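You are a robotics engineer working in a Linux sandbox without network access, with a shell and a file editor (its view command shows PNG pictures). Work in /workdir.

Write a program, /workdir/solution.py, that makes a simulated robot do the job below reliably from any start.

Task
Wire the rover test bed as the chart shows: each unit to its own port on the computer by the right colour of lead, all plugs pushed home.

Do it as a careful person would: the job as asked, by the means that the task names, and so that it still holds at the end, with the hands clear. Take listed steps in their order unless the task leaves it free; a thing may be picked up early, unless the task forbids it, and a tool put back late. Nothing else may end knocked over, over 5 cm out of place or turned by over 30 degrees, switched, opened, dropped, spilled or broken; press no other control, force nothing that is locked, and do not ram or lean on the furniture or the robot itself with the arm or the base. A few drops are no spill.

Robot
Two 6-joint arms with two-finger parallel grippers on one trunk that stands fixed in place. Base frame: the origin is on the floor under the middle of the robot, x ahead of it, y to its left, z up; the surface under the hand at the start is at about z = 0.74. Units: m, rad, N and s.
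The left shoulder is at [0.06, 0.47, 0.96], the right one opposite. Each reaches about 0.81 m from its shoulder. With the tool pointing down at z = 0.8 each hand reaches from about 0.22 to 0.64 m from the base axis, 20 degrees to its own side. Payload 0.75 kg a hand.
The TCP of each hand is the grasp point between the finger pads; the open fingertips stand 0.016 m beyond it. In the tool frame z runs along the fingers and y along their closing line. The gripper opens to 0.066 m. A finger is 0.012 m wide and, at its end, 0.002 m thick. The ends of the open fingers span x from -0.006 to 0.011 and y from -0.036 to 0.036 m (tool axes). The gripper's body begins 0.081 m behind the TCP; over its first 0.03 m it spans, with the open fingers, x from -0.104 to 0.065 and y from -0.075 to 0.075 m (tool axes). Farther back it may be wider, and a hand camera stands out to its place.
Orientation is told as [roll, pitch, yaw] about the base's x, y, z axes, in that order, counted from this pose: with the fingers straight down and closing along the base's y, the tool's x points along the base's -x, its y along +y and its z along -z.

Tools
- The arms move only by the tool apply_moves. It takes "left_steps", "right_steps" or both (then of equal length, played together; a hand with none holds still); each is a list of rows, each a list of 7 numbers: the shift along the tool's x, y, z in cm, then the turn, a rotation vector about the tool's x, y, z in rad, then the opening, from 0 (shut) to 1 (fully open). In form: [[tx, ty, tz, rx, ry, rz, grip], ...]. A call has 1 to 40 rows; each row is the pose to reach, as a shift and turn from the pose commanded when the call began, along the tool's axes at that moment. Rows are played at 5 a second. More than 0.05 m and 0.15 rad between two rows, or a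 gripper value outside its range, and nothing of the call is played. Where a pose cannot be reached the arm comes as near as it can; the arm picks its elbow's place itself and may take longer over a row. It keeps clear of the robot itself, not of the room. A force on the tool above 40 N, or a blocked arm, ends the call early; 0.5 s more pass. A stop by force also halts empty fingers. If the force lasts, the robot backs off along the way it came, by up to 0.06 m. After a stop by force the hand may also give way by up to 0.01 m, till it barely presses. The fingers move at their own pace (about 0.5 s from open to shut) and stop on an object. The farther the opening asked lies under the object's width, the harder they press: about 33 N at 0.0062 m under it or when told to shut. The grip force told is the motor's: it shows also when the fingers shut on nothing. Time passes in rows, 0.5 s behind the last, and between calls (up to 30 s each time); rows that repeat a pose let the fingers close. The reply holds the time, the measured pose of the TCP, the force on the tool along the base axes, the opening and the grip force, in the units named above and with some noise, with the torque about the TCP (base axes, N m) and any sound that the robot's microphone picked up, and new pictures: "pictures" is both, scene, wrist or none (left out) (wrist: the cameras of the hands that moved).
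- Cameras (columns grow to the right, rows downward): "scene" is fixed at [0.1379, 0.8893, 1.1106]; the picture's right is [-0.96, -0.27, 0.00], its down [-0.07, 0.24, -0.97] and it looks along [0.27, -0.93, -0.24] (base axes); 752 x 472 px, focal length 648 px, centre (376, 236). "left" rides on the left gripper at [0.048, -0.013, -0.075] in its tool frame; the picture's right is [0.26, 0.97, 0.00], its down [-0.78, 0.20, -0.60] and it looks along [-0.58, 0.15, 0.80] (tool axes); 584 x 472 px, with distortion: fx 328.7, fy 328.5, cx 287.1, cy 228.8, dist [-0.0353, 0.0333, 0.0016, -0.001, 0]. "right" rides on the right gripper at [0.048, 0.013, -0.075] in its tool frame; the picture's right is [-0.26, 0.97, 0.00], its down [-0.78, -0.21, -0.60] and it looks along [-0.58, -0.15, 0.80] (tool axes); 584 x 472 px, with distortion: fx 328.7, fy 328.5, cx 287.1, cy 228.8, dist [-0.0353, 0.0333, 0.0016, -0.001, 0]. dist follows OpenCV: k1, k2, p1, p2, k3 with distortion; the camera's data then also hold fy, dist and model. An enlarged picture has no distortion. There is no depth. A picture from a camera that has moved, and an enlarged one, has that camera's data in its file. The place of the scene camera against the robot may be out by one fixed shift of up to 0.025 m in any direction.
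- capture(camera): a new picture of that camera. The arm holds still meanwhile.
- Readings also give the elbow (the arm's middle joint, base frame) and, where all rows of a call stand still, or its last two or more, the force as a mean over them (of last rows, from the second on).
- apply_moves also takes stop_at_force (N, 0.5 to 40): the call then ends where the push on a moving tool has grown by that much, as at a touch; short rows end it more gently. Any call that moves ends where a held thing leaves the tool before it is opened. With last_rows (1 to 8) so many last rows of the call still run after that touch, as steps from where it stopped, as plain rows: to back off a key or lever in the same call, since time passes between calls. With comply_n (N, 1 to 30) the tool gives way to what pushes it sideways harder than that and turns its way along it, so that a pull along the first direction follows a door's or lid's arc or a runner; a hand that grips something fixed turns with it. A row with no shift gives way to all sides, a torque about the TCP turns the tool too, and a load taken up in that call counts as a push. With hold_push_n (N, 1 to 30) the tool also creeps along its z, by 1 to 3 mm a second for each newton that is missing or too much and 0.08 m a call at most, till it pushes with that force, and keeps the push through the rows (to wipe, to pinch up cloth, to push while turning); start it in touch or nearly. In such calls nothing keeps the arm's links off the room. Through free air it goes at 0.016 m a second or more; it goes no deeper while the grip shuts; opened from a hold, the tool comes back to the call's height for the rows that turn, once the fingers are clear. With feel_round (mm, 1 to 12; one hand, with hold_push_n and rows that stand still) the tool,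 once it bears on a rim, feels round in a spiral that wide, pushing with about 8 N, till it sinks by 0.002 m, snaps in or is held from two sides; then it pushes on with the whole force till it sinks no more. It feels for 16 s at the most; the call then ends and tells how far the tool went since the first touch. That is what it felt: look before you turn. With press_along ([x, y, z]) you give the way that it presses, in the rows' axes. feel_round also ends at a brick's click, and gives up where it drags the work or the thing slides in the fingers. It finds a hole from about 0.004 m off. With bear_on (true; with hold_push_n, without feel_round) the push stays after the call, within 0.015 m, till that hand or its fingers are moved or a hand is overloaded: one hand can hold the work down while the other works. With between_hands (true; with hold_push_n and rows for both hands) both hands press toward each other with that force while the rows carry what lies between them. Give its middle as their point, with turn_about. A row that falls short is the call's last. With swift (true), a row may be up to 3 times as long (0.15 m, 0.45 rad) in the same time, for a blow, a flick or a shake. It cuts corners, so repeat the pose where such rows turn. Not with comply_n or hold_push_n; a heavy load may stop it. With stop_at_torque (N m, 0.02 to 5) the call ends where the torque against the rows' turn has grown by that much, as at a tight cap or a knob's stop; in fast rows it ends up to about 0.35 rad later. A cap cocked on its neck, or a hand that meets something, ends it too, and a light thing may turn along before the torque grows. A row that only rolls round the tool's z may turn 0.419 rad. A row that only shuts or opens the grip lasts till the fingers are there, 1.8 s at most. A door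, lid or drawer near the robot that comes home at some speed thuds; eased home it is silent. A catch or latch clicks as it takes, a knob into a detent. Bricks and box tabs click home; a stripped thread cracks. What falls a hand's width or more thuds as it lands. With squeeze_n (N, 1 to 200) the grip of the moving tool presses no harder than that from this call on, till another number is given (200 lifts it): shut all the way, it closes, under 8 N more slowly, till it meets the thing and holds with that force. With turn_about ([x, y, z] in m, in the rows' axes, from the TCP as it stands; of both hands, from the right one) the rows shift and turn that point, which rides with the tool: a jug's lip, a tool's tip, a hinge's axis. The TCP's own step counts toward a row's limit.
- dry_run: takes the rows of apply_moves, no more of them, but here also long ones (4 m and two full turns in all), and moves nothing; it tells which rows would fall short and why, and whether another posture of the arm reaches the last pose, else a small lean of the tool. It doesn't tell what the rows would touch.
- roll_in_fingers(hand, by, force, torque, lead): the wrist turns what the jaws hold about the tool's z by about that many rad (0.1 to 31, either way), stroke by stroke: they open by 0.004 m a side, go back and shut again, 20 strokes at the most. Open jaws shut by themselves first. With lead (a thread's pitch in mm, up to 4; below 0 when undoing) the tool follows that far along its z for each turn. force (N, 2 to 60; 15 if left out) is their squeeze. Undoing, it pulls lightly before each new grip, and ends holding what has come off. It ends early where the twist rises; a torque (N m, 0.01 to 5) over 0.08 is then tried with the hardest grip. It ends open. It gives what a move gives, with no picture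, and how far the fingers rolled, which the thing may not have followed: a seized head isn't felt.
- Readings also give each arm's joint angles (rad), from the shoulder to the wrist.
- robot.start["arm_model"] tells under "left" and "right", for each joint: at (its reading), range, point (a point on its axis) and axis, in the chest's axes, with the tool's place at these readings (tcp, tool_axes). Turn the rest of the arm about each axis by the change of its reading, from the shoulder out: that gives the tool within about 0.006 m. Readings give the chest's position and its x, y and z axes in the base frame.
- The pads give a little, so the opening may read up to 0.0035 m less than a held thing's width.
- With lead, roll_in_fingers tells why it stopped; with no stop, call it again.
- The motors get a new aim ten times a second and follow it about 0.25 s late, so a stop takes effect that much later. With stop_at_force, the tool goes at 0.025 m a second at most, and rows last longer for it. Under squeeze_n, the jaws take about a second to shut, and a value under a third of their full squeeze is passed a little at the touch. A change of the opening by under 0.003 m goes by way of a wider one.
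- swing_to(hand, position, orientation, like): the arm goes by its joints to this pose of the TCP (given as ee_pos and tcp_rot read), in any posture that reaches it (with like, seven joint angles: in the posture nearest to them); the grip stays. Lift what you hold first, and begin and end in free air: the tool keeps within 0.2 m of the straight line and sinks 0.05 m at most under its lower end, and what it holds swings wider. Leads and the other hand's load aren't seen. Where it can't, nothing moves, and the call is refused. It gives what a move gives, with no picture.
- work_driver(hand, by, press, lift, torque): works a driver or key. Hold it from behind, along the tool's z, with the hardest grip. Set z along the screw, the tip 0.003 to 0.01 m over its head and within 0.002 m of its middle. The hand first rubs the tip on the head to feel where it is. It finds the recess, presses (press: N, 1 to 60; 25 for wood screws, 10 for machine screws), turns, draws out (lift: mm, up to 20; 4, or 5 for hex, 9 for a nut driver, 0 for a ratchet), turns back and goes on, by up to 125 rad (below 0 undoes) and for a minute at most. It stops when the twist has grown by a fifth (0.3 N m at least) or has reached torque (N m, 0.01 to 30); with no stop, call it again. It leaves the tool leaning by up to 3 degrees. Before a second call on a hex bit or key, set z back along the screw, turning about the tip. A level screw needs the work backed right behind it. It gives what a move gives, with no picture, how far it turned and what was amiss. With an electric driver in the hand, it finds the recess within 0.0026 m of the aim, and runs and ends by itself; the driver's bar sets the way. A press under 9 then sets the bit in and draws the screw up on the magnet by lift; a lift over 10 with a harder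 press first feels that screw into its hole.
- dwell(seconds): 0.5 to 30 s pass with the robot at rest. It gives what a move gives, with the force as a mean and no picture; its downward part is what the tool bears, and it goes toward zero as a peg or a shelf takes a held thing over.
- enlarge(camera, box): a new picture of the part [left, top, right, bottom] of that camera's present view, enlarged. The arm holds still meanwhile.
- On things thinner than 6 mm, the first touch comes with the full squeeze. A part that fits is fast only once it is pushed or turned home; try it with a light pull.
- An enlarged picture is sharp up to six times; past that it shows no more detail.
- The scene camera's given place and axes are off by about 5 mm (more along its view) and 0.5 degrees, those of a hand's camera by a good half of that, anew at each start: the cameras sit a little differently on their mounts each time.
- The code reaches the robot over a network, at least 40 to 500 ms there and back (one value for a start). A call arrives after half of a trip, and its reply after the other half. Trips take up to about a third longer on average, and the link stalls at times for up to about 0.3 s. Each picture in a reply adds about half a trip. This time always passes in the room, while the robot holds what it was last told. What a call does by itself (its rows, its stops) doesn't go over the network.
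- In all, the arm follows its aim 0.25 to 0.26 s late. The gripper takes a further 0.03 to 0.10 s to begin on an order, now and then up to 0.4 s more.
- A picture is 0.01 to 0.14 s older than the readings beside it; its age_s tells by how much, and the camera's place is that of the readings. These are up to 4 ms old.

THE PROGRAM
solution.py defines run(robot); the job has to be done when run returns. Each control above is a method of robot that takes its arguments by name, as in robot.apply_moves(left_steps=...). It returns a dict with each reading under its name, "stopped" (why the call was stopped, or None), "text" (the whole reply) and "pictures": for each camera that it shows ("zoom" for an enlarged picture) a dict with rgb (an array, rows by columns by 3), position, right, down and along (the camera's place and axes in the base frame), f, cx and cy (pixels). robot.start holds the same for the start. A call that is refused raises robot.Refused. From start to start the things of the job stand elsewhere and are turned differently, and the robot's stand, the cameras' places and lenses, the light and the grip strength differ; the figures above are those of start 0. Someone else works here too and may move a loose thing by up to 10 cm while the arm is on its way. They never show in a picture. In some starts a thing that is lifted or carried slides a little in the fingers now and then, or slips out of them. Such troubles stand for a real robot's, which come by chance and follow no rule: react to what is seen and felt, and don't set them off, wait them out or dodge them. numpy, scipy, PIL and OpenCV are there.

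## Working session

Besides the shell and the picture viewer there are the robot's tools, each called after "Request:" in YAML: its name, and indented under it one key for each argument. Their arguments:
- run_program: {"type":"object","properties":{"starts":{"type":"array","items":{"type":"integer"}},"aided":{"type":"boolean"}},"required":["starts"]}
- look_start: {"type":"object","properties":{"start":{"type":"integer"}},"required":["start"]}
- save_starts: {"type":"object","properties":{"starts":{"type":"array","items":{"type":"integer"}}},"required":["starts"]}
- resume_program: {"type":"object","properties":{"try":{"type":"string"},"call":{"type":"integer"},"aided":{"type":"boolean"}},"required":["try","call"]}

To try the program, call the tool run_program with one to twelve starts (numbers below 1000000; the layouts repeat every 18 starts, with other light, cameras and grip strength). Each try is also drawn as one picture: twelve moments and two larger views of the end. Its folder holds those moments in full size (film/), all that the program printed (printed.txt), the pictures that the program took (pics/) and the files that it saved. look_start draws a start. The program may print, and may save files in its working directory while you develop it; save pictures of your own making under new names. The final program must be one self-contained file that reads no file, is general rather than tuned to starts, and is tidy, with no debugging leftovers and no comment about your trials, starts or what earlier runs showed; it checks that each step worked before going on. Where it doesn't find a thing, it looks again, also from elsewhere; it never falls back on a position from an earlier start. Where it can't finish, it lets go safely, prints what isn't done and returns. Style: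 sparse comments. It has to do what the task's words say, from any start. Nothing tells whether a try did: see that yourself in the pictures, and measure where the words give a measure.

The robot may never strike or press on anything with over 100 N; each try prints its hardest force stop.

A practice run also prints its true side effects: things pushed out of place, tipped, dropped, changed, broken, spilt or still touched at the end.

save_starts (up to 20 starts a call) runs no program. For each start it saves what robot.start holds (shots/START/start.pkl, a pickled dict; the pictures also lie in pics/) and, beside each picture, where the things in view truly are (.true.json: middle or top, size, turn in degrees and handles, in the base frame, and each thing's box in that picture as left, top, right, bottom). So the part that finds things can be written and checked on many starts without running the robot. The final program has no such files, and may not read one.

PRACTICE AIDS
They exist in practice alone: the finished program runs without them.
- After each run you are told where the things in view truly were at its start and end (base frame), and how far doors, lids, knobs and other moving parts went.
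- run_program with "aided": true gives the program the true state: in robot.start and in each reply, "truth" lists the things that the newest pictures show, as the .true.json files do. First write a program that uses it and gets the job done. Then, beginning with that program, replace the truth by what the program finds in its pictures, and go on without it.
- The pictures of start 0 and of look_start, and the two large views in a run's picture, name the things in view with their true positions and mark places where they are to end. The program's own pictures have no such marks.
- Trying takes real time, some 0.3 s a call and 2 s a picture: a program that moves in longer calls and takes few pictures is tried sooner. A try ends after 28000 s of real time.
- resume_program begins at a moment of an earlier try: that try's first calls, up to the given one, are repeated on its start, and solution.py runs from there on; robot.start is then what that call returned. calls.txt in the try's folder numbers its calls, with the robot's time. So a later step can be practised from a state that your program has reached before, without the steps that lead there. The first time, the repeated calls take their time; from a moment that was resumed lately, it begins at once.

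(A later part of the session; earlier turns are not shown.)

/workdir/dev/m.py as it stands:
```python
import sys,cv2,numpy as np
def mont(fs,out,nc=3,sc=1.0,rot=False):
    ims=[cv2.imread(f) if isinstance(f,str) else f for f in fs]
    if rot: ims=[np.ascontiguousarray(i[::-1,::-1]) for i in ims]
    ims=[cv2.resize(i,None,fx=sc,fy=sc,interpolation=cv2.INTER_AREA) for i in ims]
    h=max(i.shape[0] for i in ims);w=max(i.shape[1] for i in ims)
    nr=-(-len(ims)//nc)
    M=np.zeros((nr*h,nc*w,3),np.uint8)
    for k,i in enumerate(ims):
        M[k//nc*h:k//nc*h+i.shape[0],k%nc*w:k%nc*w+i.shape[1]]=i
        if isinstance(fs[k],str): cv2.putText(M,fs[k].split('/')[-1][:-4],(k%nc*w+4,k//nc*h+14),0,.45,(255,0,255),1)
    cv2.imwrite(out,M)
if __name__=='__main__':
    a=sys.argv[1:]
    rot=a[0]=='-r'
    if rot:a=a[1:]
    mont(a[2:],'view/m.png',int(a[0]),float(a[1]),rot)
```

View /workdir/view/m.png

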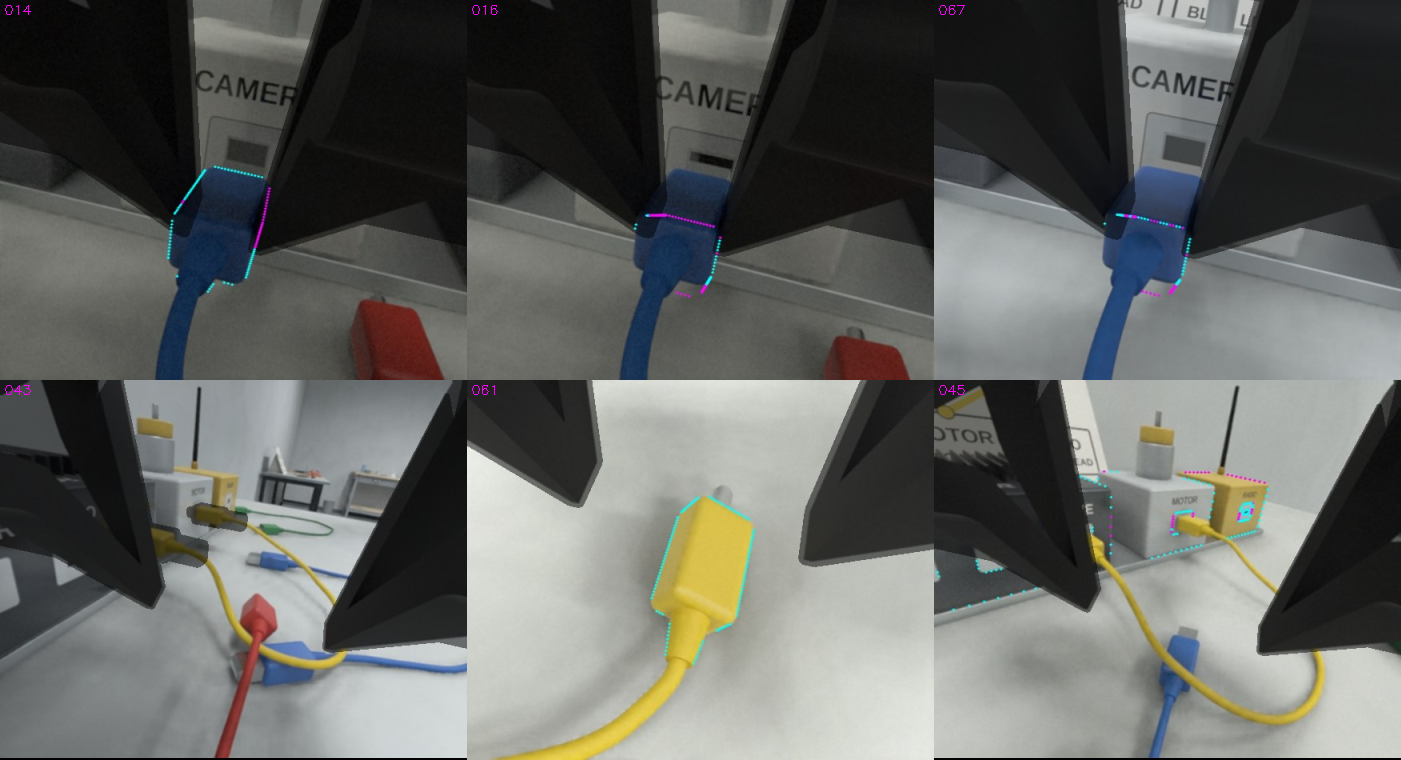

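```bash
cd /workdir; grep -A32 "#122 " runs/017_start3/log.txt | grep -v "  bed " | sed 's/  */ /g' | cut -c1-130; grep -A32 "#123 " runs/017_start9/log.txt | grep -v "  bed " | sed 's/  */ /g' | cut -c1-130;  python3 dev/m.py 4 0.6 runs/017_start3/dbg/122.jpg runs/017_start3/dbg/139.jpg runs/017_start9/dbg/123.jpg runs/017_start9/dbg/140.jpg runs/017_start1/dbg/096.jpg runs/016_start7/dbg/117.jpg runs/017_start0/dbg/094.jpg runs/017_start9/dbg/121.jpg; cat dev/c_hand.py
```

```text
#122 inspect DRIVE left 73 0.99 [-3.1 0.1 -0. -2.6 0.7 -4.5]
#125 near [1.0] 111 [ 1.7 0.6 -0.8 -0.5 -1.1 -2.6] [ -1.3 -68.4 39.2 -0.5 -1.1 -2.6]
 grip [ 1.1 0.1 -1. ] 16.10 [ 4.4 -5.7 -0.3]
 push 0 [-1.3 0. -0. -0.1 0. 0.1] [-6.8 5.6 2.1] 
 push 1.50 [-1.1 -0.3 -0.1 0. 0.1 0.1] [-11.4 8.6 3.2] 
 push 4 [-1. -0.4 -0. 0.2 0.1 -0.2] [-13.7 9.5 4.1] 
 push 7 [ 1. -0.7 -0.1 0.3 -0.1 -0.1] [-18.6 10.1 3.9] 
 push 10 [ 1.1 -0.9 -0.1 0.4 -0.2 -0.2] [-22.4 8.4 4.2] 
 push 13 [ 2.4 -1.4 0.3 0.5 -0.4 -0.4] [-24.7 7.9 3.6] 
 push 16 [ 6.9 -1.4 0.7 0.7 -0.7 -0.7] [-28.7 11.1 1.1] 
 push 19 [ 7.4 -1.5 0.5 1.1 -0.4 -0.5] [-34.7 11.8 2.8] 
#126 held 92 0.87 [-8. -0.1 -0.1] [0. 0.1 0.1]
#128 held 96 0.87 [-8.2 -0.2 -0.1] [0.1 0.2 0.2]
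 settled [-5.3 -0.1 2. -0.3 0.3 -0. ] [-0.8 -0.3 -0.5] [ 0.9 0.9 1.2 -0.7 0.8 1.3]
 push 0 [-6.8 -0.2 -0.5 0.1 0.1 0.3] [-6.3 7.6 2.3] 
 push 1.50 [-4.5 -0.3 -0.5 0. 0.3 0.1] [-8.6 6.4 3.1] 
 push 4 [-2.6 -0.1 -0.6 0.3 0. -0.1] [-16.1 11.1 3.6] 
 push 7 [-1.7 -0.3 -0.5 0.5 -0.1 -0.3] [-19.2 11.1 3.4] 
 push 10 [ 1.9 -0.1 -0.5 0.6 -0.3 -0.5] [-20.3 8.9 0.9] snap
 survey 671.40 []
#133 inspect POWER left 74 0.97 [-0.8 0.1 0. -1.8 3. -1.4]
#135 inspect RADIO left 73 0.99 [-0.8 -0.1 0. -2.2 1.7 1.2]
#137 inspect CAMERA left 74 0.96 [-1.5 -0.1 0.1 -3. 3.6 1.4]
#123 inspect DRIVE right 75 1.00 [-4.3 0.2 0.2 4.9 1.9 -1.8]
#126 near [1.0] 108 [ 1.8 0.5 -0.5 5.2 0.1 -2.5] [ -2.6 -68.5 39.5 5.2 0.1 -2.5]
 grip [ 0.3 -0.5 -0.5] 16.20 [-6.1 -2.8 4.4]
 push 0 [-2.6 0.1 -0. 0. 0. -0. ] [-8. -3.9 4.6] 
 push 1.50 [-2.6 -0. 0. -0.3 0.3 0.1] [-10.4 -5.9 3.8] 
 push 4 [-1.5 -0.1 -0.3 -0.4 0.1 -0. ] [-11.2 -5.1 3.4] 
 push 7 [ 1.2 0.1 -0.3 -0.3 -0.3 0.3] [-13.9 -4.3 4.8] 
 push 10 [ 1.4 0.2 -0.4 -1.1 -0.1 0.7] [-27.1 -12.4 7.5] 
 push 13 [ 1.4 0.2 -0.4 -0.9 -0.1 0.4] [-25.5 -6. 5.3] 
 push 16 [ 1.5 0.3 -0.4 -1. -0.1 0.6] [-31. -9.3 2.6] 
#127 held 78 0.76 [-14. -0.1 0.1] [0.5 0.8 0.1]
#129 held 83 0.81 [-14.3 -0. 0.3] [ 0.6 -0. -0.1]
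 settled [-4.6 -0.2 -0.7 0.3 0.2 -0.2] [-0.1 0.2 -0.1] [ 0.8 0.8 1.4 -0.7 0.7 1.4]
 push 0 [-7.6 -0.4 -0.5 0.1 0.4 0.1] [-5.4 -6.1 1.1] 
 push 1.50 [-6.4 -0.5 -0.4 -0.1 0.2 0.2] [-5.7 -4. 1.7] 
 push 4 [-5.1 -0.2 -0.7 -0.2 -0.1 0.1] [-9.1 -5. 0.8] 
 push 7 [-3.7 -0.4 -0.7 -0.6 -0.1 0.7] [-11.3 -3.9 0.1] 
 push 10 [-2.3 -0.4 -0.9 -0.7 -0.3 0.7] [-15.9 -4.4 0.3] 
 push 13 [ 1.4 -0.3 -0.5 -0.8 -0.8 1. ] [-15.4 -1.7 -4.4] snap
 survey 590.80 []
#134 inspect POWER left 63 0.83 [-0.5 -0.1 -0.1 1.4 2.3 -1.8]
#136 inspect RADIO right 73 0.99 [-1.2 -0.2 0. 1.2 1.2 5.1]
#138 inspect CAMERA left 70 0.96 [-0.7 0. 0. -1.2 2.2 -0.4]
# Tool frame: the corners of a finger, with y counted from its inner face.
TIP_REAR, TIP_FRONT, TIP_OUTER = np.array([(8, -0.13, 15.5), (-1.67, -0.25, 15.18), (8, 1.68, 15.5)])
FRONT_SLOPE, REAR_SLOPE = np.array([(-0.359, 0.101, -1), (0.203, 0.437, -1)])
FINGER = np.array([TIP_REAR, TIP_FRONT, TIP_OUTER, TIP_FRONT + 66 * FRONT_SLOPE, TIP_OUTER + 42 * REAR_SLOPE,
                   (16.5, 4, -26.5)])
KNUCKLE = np.array([(x, y, z) for x, z in ((18, -24), (25, -36), (25, -56), (-22, -56)) for y in (7, 45)], float)
HOUSING = np.vstack([np.mgrid[-104:65:12j, -75:75:11j, -111:-81:2j].reshape(3, -1).T,
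                     np.mgrid[-104:45:7j, -50:50:5j, -200:-140:3j].reshape(3, -1).T,
                     np.mgrid[40:62:2j, -35:35:6j, -70:-69].reshape(3, -1).T])
PINCH = np.array([3.2, 0, 14.0])
FULL_OPENING, PICK_OPENING = 66.0, 29.0
DOWN = np.diag([-1.0, 1, -1])


def on_finger(points, side, width):
    return np.asarray(points) * (1, side, 1) + side * width / 2 * EY


def hand_points(width):
    finger = np.vstack([np.linspace(FINGER[:3], FINGER[[5, 3, 4]], 8).reshape(-1, 3), KNUCKLE])
    return np.vstack([on_finger(finger, 1, width), on_finger(finger, -1, width), HOUSING])


def hand_pose(pinch, yaw, lean):
    """The tool's pose with the fingertips at a point, turned by yaw and pointing forward by lean."""
    return pose(pinch, yaw * EZ) @ pose(turn=-lean * EY) @ pose(turn=DOWN) @ pose(-PINCH)


def finger_outline(width):
    edges = ((TIP_REAR, TIP_FRONT, (0, -1, 0.3)), (TIP_FRONT, TIP_FRONT + 40 * FRONT_SLOPE, (-0.3, -1, 0)),
             (TIP_OUTER, TIP_OUTER + 25 * REAR_SLOPE, EX))
    rows = []
    for side, (a, b, bright) in itertools.product((1, -1), edges):
        ends = on_finger([a + 0.08 * (b - a), b + 0.08 * (a - b)], side, width)
        rows.append(segment(*ends, on_finger(bright, side, 0), STEP, np.linalg.norm(b - a) / 24))
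    return np.vstack(rows)


def cover(view, mask, points, margin):
    """Clears the mask on the hull of the points (camera frame) and about margin mm around it."""
    if points[:, 2].min() > 5:
        hull = cv2.convexHull(np.clip(view.project(points), -9999, 9999).astype(np.int32))
        cv2.fillConvexPoly(mask, hull, 0)
        cv2.polylines(mask, [hull], True, 0, max(1, int(2 * margin * view.f / points[:, 2].max())))
```

View /workdir/view/m.png

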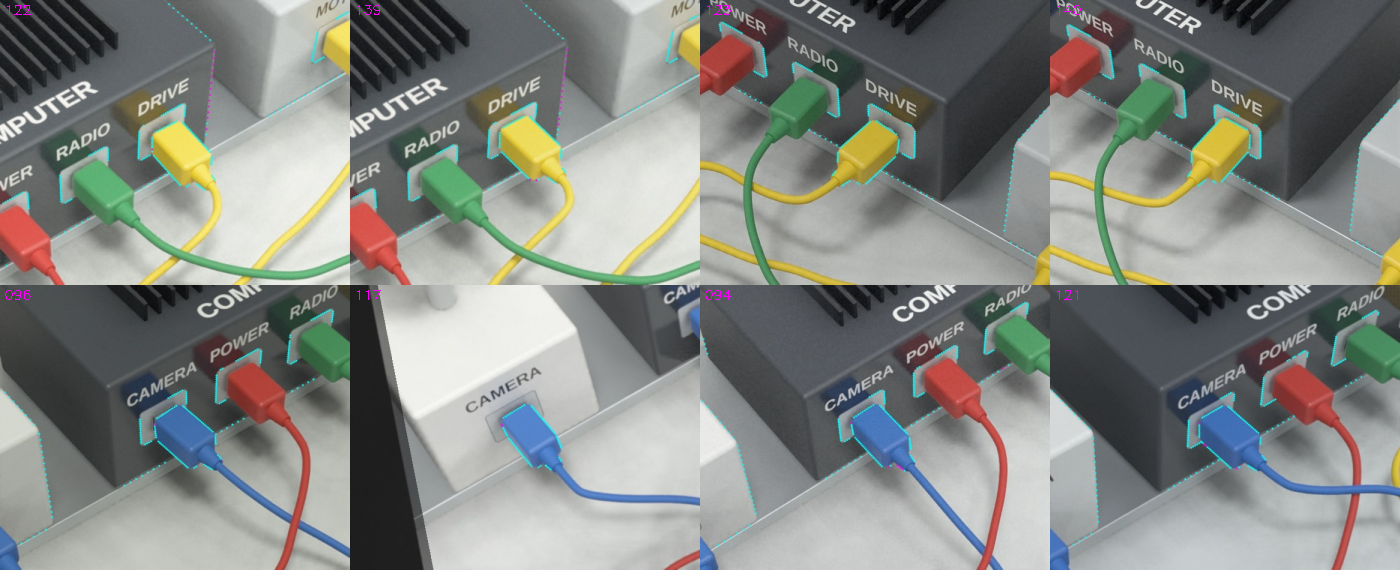

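```bash
cd /workdir; ls runs/017_start1 runs/017_start1/film; ls shots/0 shots/0/pics; head -c 900 shots/0/pics/*scene.true.json; cat dev/c_bed.py dev/c_loc.py
```

```text
runs/017_start1:
calls.txt
dbg
film
film.png
log.pkl
log.txt
pics
printed.txt
solution.py

runs/017_start1/film:
00_0s.png
01_23s.png
02_44s.png
03_69s.png
04_97s.png
05_122s.png
06_146s.png
07_186s.png
08_230s.png
09_289s.png
10_362s.png
11_435s.png
shots/0:
pics
start.pkl

shots/0/pics:
000_left.json
000_left.png
000_left.true.json
000_right.json
000_right.png
000_right.true.json
000_scene.json
000_scene.png
000_scene.true.json
{"time_s": 0.0, "things": [{"name": "blue lead", "centre": [0.254, -0.024, 0.746], "corners": [[0.214, 0.017, 0.746], [0.22, -0.069, 0.746], [0.343, -0.074, 0.747], [0.32, 0.054, 0.747]], "top_z": 0.747, "box": [427, 304, 522, 343]}, {"name": "blue plug", "centre": [0.343, 0.059, 0.747], "size": [0.017, 0.014, 0.051], "yaw": -80.0, "tilt": 90, "foot_top_z": [0.74, 0.754], "box": [390, 330, 427, 344]}, {"name": "blue plug", "centre": [0.367, -0.069, 0.747], "size": [0.017, 0.014, 0.051], "yaw": -79.0, "tilt": 90, "foot_top_z": [0.74, 0.754], "box": [396, 299, 428, 311]}, {"name": "red lead", "centre": [0.314, 0.267, 0.743], "corners": [[0.266, 0.233, 0.742], [0.378, 0.187, 0.747], [0.405, 0.314, 0.747], [0.287, 0.319, 0.742]], "top_z": 0.747, "box": [297, 372, 446, 450]}, {"name": "red plug", "centre": [0.426, 0.31, 0.747], "size": [0.017, 0.014, 0.048], "yaw": -102.0, "tilt": 90, "foot_t# Bed frame: origin on the table under the middle of the computer's face, x into the face, y to the left, z up.
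Unit = namedtuple("Unit", "y half depth top dark")
Socket = namedtuple("Socket", "colour unit label y shape")
UNITS = {"battery": Unit(295, 44, 90, 74, True), "camera": Unit(180, 44, 90, 74, False),
         "computer": Unit(0, 100, 110, 76, True), "motor": Unit(-180, 44, 90, 74, False),
         "radio": Unit(-295, 44, 90, 74, False)}
SOCKETS = [Socket("red", "battery", "BATTERY", 295, "round"), Socket("red", "computer", "POWER", 23, "round"),
           Socket("blue", "camera", "CAMERA", 180, "square"), Socket("blue", "computer", "CAMERA", 69, "square"),
           Socket("yellow", "computer", "DRIVE", -69, "round"), Socket("yellow", "motor", "MOTOR", -180, "round"),
           Socket("green", "computer", "RADIO", -23, "flat"), Socket("green", "radio", "RADIO", -295, "flat")]
CHART = {left.colour: (left, right) for left, right in zip(SOCKETS[::2], SOCKETS[1::2])}
TABLE, SOCKET_Z = 740.0, 40.0
PLATE = (0, -364, 0), (125, 364, 10)
CASES = [((0, box.y - box.half, 0), (box.depth, box.y + box.half, box.top)) for box in UNITS.values()]
FITTINGS = [((28, -62, 70), (112, 62, 88)),  # heat sink
            ((47, 172, 70), (63, 188, 130)), ((28, 143, 126), (80, 217, 166)),  # camera mast and head
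            ((30, -205, 70), (80, -155, 138)),  # motor
            ((63, -324, 70), (77, -310, 195))]  # aerial
SURROUNDINGS = [((175, -260, 0), (400, 260, 280)), ((-900, -900, -50), (900, 900, 0))]  # chart and table


def rectangle(middle, half_y, half_z, corner, bright, kind, spacing):
    rows = []
    for across, along, a, b in ((EY, EZ, half_y, half_z - corner), (EZ, EY, half_z, half_y - corner)):
        for side in (1, -1):
            edge = middle + across * side * a
            rows.append(segment(edge - along * b, edge + along * b, across * side * bright, kind, spacing))
    return np.vstack(rows)


def socket_outline(socket, spacing):
    middle = np.array([0, socket.y, SOCKET_Z])
    bezel = rectangle(middle, 13.85, 10.85, 1.8, -1, STEP if UNITS[socket.unit].dark else LINE, spacing)
    if socket.shape != "round":
        half = (6.5, 4.5) if socket.shape == "square" else (6.6, 2.8)
        return np.vstack([bezel, rectangle(middle - 0.3 * EX, *half, 0.5, 1, STEP, spacing)])
    angle = np.linspace(0, 2 * np.pi, int(24 / spacing), endpoint=False)
    out = np.c_[0 * angle, np.cos(angle), np.sin(angle)]
    return np.vstack([bezel, np.c_[middle - 0.3 * EX + 3.2 * out, np.cross(out, EX), out, 0 * angle + STEP]])


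def bed_outline(eye, spacing):
    rows = [socket_outline(socket, spacing) for socket in SOCKETS]
    for box in UNITS.values():
        low, high = (0, box.y - box.half, 8), (box.depth, box.y + box.half, box.top)
        rim = box_outline(eye, low, high, 3.2, 3 * spacing, STEP if box.dark else EITHER)
        foot = segment((0, low[1] + 4, 9.2), (0, high[1] - 4, 9.2), -EZ, STEP, 3 * spacing)
        rows += [rim[rim[:, 2] > 13], foot]
    outline = np.vstack(rows)
    boxes = FITTINGS + [(np.add(low, 2), np.subtract(high, 2)) for low, high in CASES]
    hidden = np.any([through_box(outline[:, :3], eye, *box) for box in boxes], 0)
    return outline[~hidden]


def guess_bed(view, camera):
    """Rough poses of the bed in the base frame, from its pattern of dark, light and yellow units."""
    dark = np.clip((0.72 - view.tone.max(2)) / 0.25, 0, 1)
    yellow = np.clip(1.5 * view.tint("yellow"), 0, 1)
    looks = np.dstack([2 * dark - 1, 0.3 - 1.3 * np.maximum(dark, yellow), 3 * yellow - 1]) * view.free[..., None]
    looks = cv2.GaussianBlur(looks, (0, 0), 3)
    looks[[0, -1]] = looks[:, [0, -1]] = 0
    spots = [(-20, y, 0, 1) for y in range(-360, 361, 30)]
    for name, box in UNITS.items():
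        kind = 0 if box.dark else 2 if name == "radio" else 1
        for y in np.linspace(box.y - box.half + 8, box.y + box.half - 8, box.half // 11):
            spots += [(0, y, 18, kind), (0, y, 68, kind), (35, y, box.top, kind), (box.depth - 8, y, box.top, kind)]
    spots = np.array(spots, float)
    places = np.mgrid[400:700:10, -300:301:10, :1].reshape(3, -1).T + TABLE * EZ
    found = []
    for yaw in np.arange(-30, 31, 3) * DEG:
        points = apply(pose(turn=yaw * EZ), spots[:, :3]) + places[:, None]
        values = sample(looks, view.project(apply(inverse(camera), points)))
        score = values[:, np.arange(len(spots)), spots[:, 3].astype(int)].sum(1)
        found.append((score.max(), pose(places[score.argmax()], yaw * EZ)))
    return [bed for _, bed in sorted(found, key=lambda item: -item[0])[:3]]


def socket_share(fit, socket):
    own = np.abs(fit.outline[:, :3] - (0, socket.y, SOCKET_Z)).max(1) < 15
    return fit.matched[own].sum() / max(30, own.sum())


def calibrate_camera(arm):
    """Finds how the camera sits on the hand from the outline of the open fingers."""
    view = arm.look()
    everywhere, outline, told = np.ones_like(view.grey), finger_outline(arm.width), inverse(arm.mount)
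    start = best_shift(view, view.grey, everywhere, outline, [pose(d * EZ) @ told for d in (-6, -3, 0, 3, 6)], 8, 2)
    fit = Fit(view, view.grey, everywhere, lambda eye: outline, start, told,
              weights(3, 3, 3, 0.006, 0.006, 0.006), (6, 4, 3, 3), 0.08)
    trace("fingers", arm.side, fit.share, offset(fit.pose @ arm.mount) / U, view=view, fits=[fit])
    if fit.share < 0.9:
        return False
    arm.mount = inverse(fit.pose)
    return True


def first_sight(arm):
    view, camera, best = arm.look(), arm.bed @ arm.camera, None
    for bed in guess_bed(view, camera):
        T = inverse(camera) @ bed
        starts = [pose(depth * EZ, roll * DEG * EZ) @ T for depth in (-12, 0, 12) for roll in (-3, -1.5, 0, 1.5, 3)]
        T = best_shift(view, view.grey, view.free, bed_outline(inverse(T)[:3, 3], 2.5), starts, 18, 2.5)
        fit = Fit(view, view.grey, view.free, lambda eye: bed_outline(eye, 2), T, T,
                  weights(30, 30, 30, 0.06, 0.06, 0.06), (8, 6, 5, 4, 3, 3), 0.04)
        best = fit if best is None or fit.count > best.count else best
        if best.share > 0.9 and best.count > 200:
            break
    sockets = sum(socket_share(best, socket) > 0.75 for socket in SOCKETS)
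    trace("first", arm.side, best.count, best.share, sockets, offset(camera @ best.pose) / U, view=view, fits=[best])
    if best.share < 0.7 or sockets < 2:
        return False
    found = camera @ best.pose
    arm.bed = pose((found[0, 3], found[1, 3], TABLE), heading(found) * EZ)
    arm.learn_bed(best)
    return True


def sight_bed(arm, view, plugs):
    """Fits the bed to a picture, leaving out the plugs, and corrects the arm's pose by it."""
    expected, stiffness = arm.expect_bed()
    eye, free = arm.camera[:3, 3], view.free.copy()
    for colour, plug in plugs:
        hide_plug(view, free, expected @ plug, colour, 0.8)
    points = apply(expected, bed_outline(eye, 2)[:, :3])
    points = points[view.inside(view.project(points)) & (sample(free, view.project(points)) > 0.5)]
    if len(points) < 12:
        trace("no bed", view=view)
        return None
    scale = view.f / np.median(points[:, 2])
    spacing, fits = float(np.clip(4 / scale, 0.6, 2.5)), []
    for span in (0, 4, 12 + 8 / scale):
        start = expected
        if span:
            starts = [pose(d * span * EZ, r * DEG * EZ) @ expected for d in (-0.5, 0, 0.5) for r in (-1.5, 0, 1.5)]
            start = best_shift(view, view.grey, free, bed_outline(eye, spacing), starts, span,
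                               max(1.5, span * scale / 12))
        fits.append(Fit(view, view.grey, free, lambda eye: bed_outline(eye, spacing), start, expected,
                        stiffness / 2, (5 + scale, 4 + scale / 2, 4, 3, 3), 0.035))
        if fits[-1].share > 0.8:
            break
    fit = max(fits, key=lambda fit: fit.count * (1.1 if fit is fits[0] else 1))
    before = arm.tool #D
    good = fit.count >= 35 and fit.share > 0.55
    if good:
        arm.learn_bed(fit)
    trace("  bed", arm.side, len(fits), fit.count, fit.share, (arm.tool - before)[:3, 3], rotvec(arm.tool @ inverse(before)) / DEG, "" if good else "POOR", view=view, fits=[fit])
    return fit if good else None
```

```bash
cd /workdir; cp dev/c_job.py dev/old_job2.py; cat dev/ed.py; cat dev/c_geo.py; sed -n 1,110p dev/c_view.py
```

```text
import re
class F:
    def __init__(s,n): s.n=n;s.s=open(n).read()
    def __enter__(s): return s
    def __exit__(s,t,*a):
        if t is None: open(s.n,'w').write(s.s)
    def rep(s,a,b):
        assert a in s.s,a
        s.s=s.s.replace(a,b)
    def swap(s,name,new,indent='    '):
        m=re.search(rf'^{indent}def {name}\(.*?(?=^{indent}def |^{indent}# |^{indent}@|^def |^class |\Z)',s.s,re.S|re.M)
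        tail=re.search(r'\n*\Z',m.group(0)).group(0)
        s.s=s.s[:m.start()]+(new.strip('\n')+tail if new else '')+s.s[m.end():]
import copy
import itertools
from collections import namedtuple

import cv2
import numpy as np
from scipy.spatial.transform import Rotation

# Lengths are in mm, angles in rad, poses are 4x4 matrices.
DEG = np.pi / 180
EX, EY, EZ = np.eye(3)


def pose(shift=(0, 0, 0), turn=(0, 0, 0)):
    T = np.eye(4)
    turn = np.asarray(turn, float)
    T[:3, :3] = turn if turn.ndim == 2 else cv2.Rodrigues(turn)[0]
    T[:3, 3] = shift
    return T


def inverse(T):
    return pose(-T[:3, :3].T @ T[:3, 3], T[:3, :3].T)


def apply(T, points):
    return np.asarray(points, float) @ T[:3, :3].T + T[:3, 3]


def rotvec(T):
    return Rotation.from_matrix(T[:3, :3]).as_rotvec()


def offset(T):
    return np.r_[T[:3, 3], rotvec(T)]


def moved(T, by):
    return T @ pose(by[:3], by[3:6])


def unit(v):
    return v / np.maximum(np.linalg.norm(v, axis=-1, keepdims=True), 1e-9)


def wrap(angle):
    return (angle + np.pi) % (2 * np.pi) - np.pi


def heading(T):
    return np.arctan2(T[1, 0], T[0, 0])


def between(A, B, t):
    return moved(A, t * offset(inverse(A) @ B))


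def weights(*sigmas):
    return np.diag(1 / np.array(sigmas, float) ** 2)


def corners(low, high):
    return np.array(list(itertools.product(*zip(low, high))), float)


def box_distance(points, low, high):
    outside = np.maximum(np.subtract(low, points), np.subtract(points, high))
    return np.linalg.norm(outside.clip(0), axis=-1) + outside.max(-1).clip(None, 0)


def excess(tone, colour):
    r, g, b = np.moveaxis(tone, -1, 0)
    if colour == "red":
        return (r - np.maximum(1.5 * g - 0.5 * b, b)).clip(0) / 0.7
    if colour == "yellow":
        return (np.minimum(r, g) - b - 0.5 * np.abs(r - g)).clip(0) / 0.5
    if colour == "green":
        return (g - np.maximum(r, 0.3 * r + 0.7 * b)).clip(0) / 0.45
    return (b - np.maximum(r, 0.3 * r + 0.7 * g)).clip(0) / 0.55


class View:
    """A picture without distortion."""

    def __init__(self, picture):
        self.f = float(picture["f"])
        self.centre = np.array([picture["cx"], picture["cy"]], float)
        rgb = np.ascontiguousarray(picture["rgb"])
        self.size = np.array(rgb.shape[1::-1])
        if picture.get("dist") is not None:
            ideal = np.array([[self.f, 0, self.centre[0]], [0, self.f, self.centre[1]], [0, 0, 1]])
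            real = ideal.copy()
            real[1, 1] = picture.get("fy", self.f)
            maps = cv2.initUndistortRectifyMap(real, np.array(picture["dist"], float), None, ideal,
                                               tuple(self.size.tolist()), cv2.CV_32FC1)
            rgb = cv2.remap(rgb, *maps, cv2.INTER_CUBIC, borderMode=cv2.BORDER_REPLICATE)
        self.rgb = cv2.GaussianBlur(rgb.astype(np.float32), (0, 0), 0.6)
        self.grey = np.log(self.rgb.mean(2) + 15)
        dots = self.rgb[::4, ::4].reshape(-1, 3) + 1
        plain = dots.min(1) * (dots.min(1) > 0.68 * dots.max(1))
        self.white = np.median(dots[plain >= np.quantile(plain, 0.75)], 0)
        self.tone = self.rgb / self.white
        self.free = np.ones_like(self.grey)

    def tint(self, colour):
        """How much of a lead's colour each pixel holds: about 1 on the lead, 0 on grey."""
        return excess(self.tone, colour) / (self.tone.max(2) + 0.06)

    def other_leads(self, colour):
        return [self.tint(other) > 0.45 for other in CHART if other != colour]

    def only(self, colour):
        """The same picture with the other leads masked out."""
        view = copy.copy(self)
        view.free = self.free * (cv2.dilate(np.any(self.other_leads(colour), 0).astype(np.uint8), np.ones((3, 3))) == 0)
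        return view

    def cutout(self, colour):
        """From -1 on a lead to 0 beside it, in step with the light, so that blur leaves its edges in place."""
        amount = excess(self.tone.clip(0) ** 2.2, colour)
        nearby = cv2.blur(cv2.dilate(amount, np.ones((21, 21))), (9, 9))
        return -amount / (nearby + 0.02)

    def project(self, points):
        return points[..., :2] / np.maximum(points[..., 2:], 5.0) * self.f + self.centre

    def rays(self, pixels):
        flat = (np.asarray(pixels, float) - self.centre) / self.f
        return np.concatenate([flat, np.ones_like(flat[..., :1])], -1)

    def inside(self, pixels, margin=3):
        return ((pixels >= margin) & (pixels <= self.size - 1 - margin)).all(-1)

    def shows(self, points):
        pixels = self.project(points)
        return self.inside(pixels) & (sample(self.free, pixels) > 0.5)


def sample(image, pixels):
    flat = np.clip(pixels, -9999, 9999).reshape(-1, 2).astype(np.float32)
    grid = np.pad(flat, ((0, 1024 - len(flat) % 1024), (0, 0))).reshape(-1, 1024, 2)
    values = cv2.remap(image, grid, None, cv2.INTER_LINEAR, borderMode=cv2.BORDER_REPLICATE)
    return values.reshape((-1,) + image.shape[2:])[:len(flat)].reshape(pixels.shape[:-1] + image.shape[2:])


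# An outline has one row per edge point: place, direction of the edge, direction to its brighter side, kind.
STEP, LINE, EITHER = 0, 1, 2


def segment(a, b, bright, kind=STEP, spacing=1.5):
    a, b = np.array(a, float), np.array(b, float)
    n = max(2, int(np.linalg.norm(b - a) / spacing))
    places = a + (np.arange(n)[:, None] + 0.5) / n * (b - a)
    return np.c_[places, np.tile(np.r_[unit(b - a), bright, kind], (n, 1))]


def in_picture(view, T, outline):
    points = apply(T, outline[:, :3])
    plane = np.cross(points, outline[:, 3:6] @ T[:3, :3].T)
    side = np.sign((plane * (outline[:, 6:9] @ T[:3, :3].T)).sum(1, keepdims=True))
    return points, view.project(points), unit(plane[:, :2] * side)


def find_edges(image, pixels, normals, kinds, reach, least):
    """Distance along each normal to the best edge within reach, and that edge's weight."""
    span = int(np.ceil(np.max(reach))) + 3
    steps = np.arange(-span, span + 1)
    across = normals[:, ::-1] * [1, -1]
    grid = pixels[:, None] + steps[:, None] * normals[:, None]
    profile = np.mean([sample(image, grid + k * across[:, None]) for k in (-2, -1, 0, 1, 2)], 0)
    slope = (profile[:, 3:-1] - profile[:, 1:-3]) * 0.6 + (profile[:, 4:] - profile[:, :-4]) * 0.3
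    dip = (profile[:, 4:] + profile[:, :-4]) / 2 - profile[:, 2:-2]
    kinds = kinds[:, None]
    answer = np.where(kinds == STEP, slope, np.where(kinds == LINE, dip, np.abs(slope)))
    steps, mid = steps[3:-3], answer[:, 1:-1]
    peak = (mid >= answer[:, 2:]) & (mid > answer[:, :-2]) & (mid > least)
    near = np.exp(-(steps / np.reshape(reach, (-1, 1))) ** 2)
    best = np.argmax(peak * mid * near, 1)
    row = np.arange(len(best))
    a, b, c = (answer[row, best + k] for k in range(3))
```

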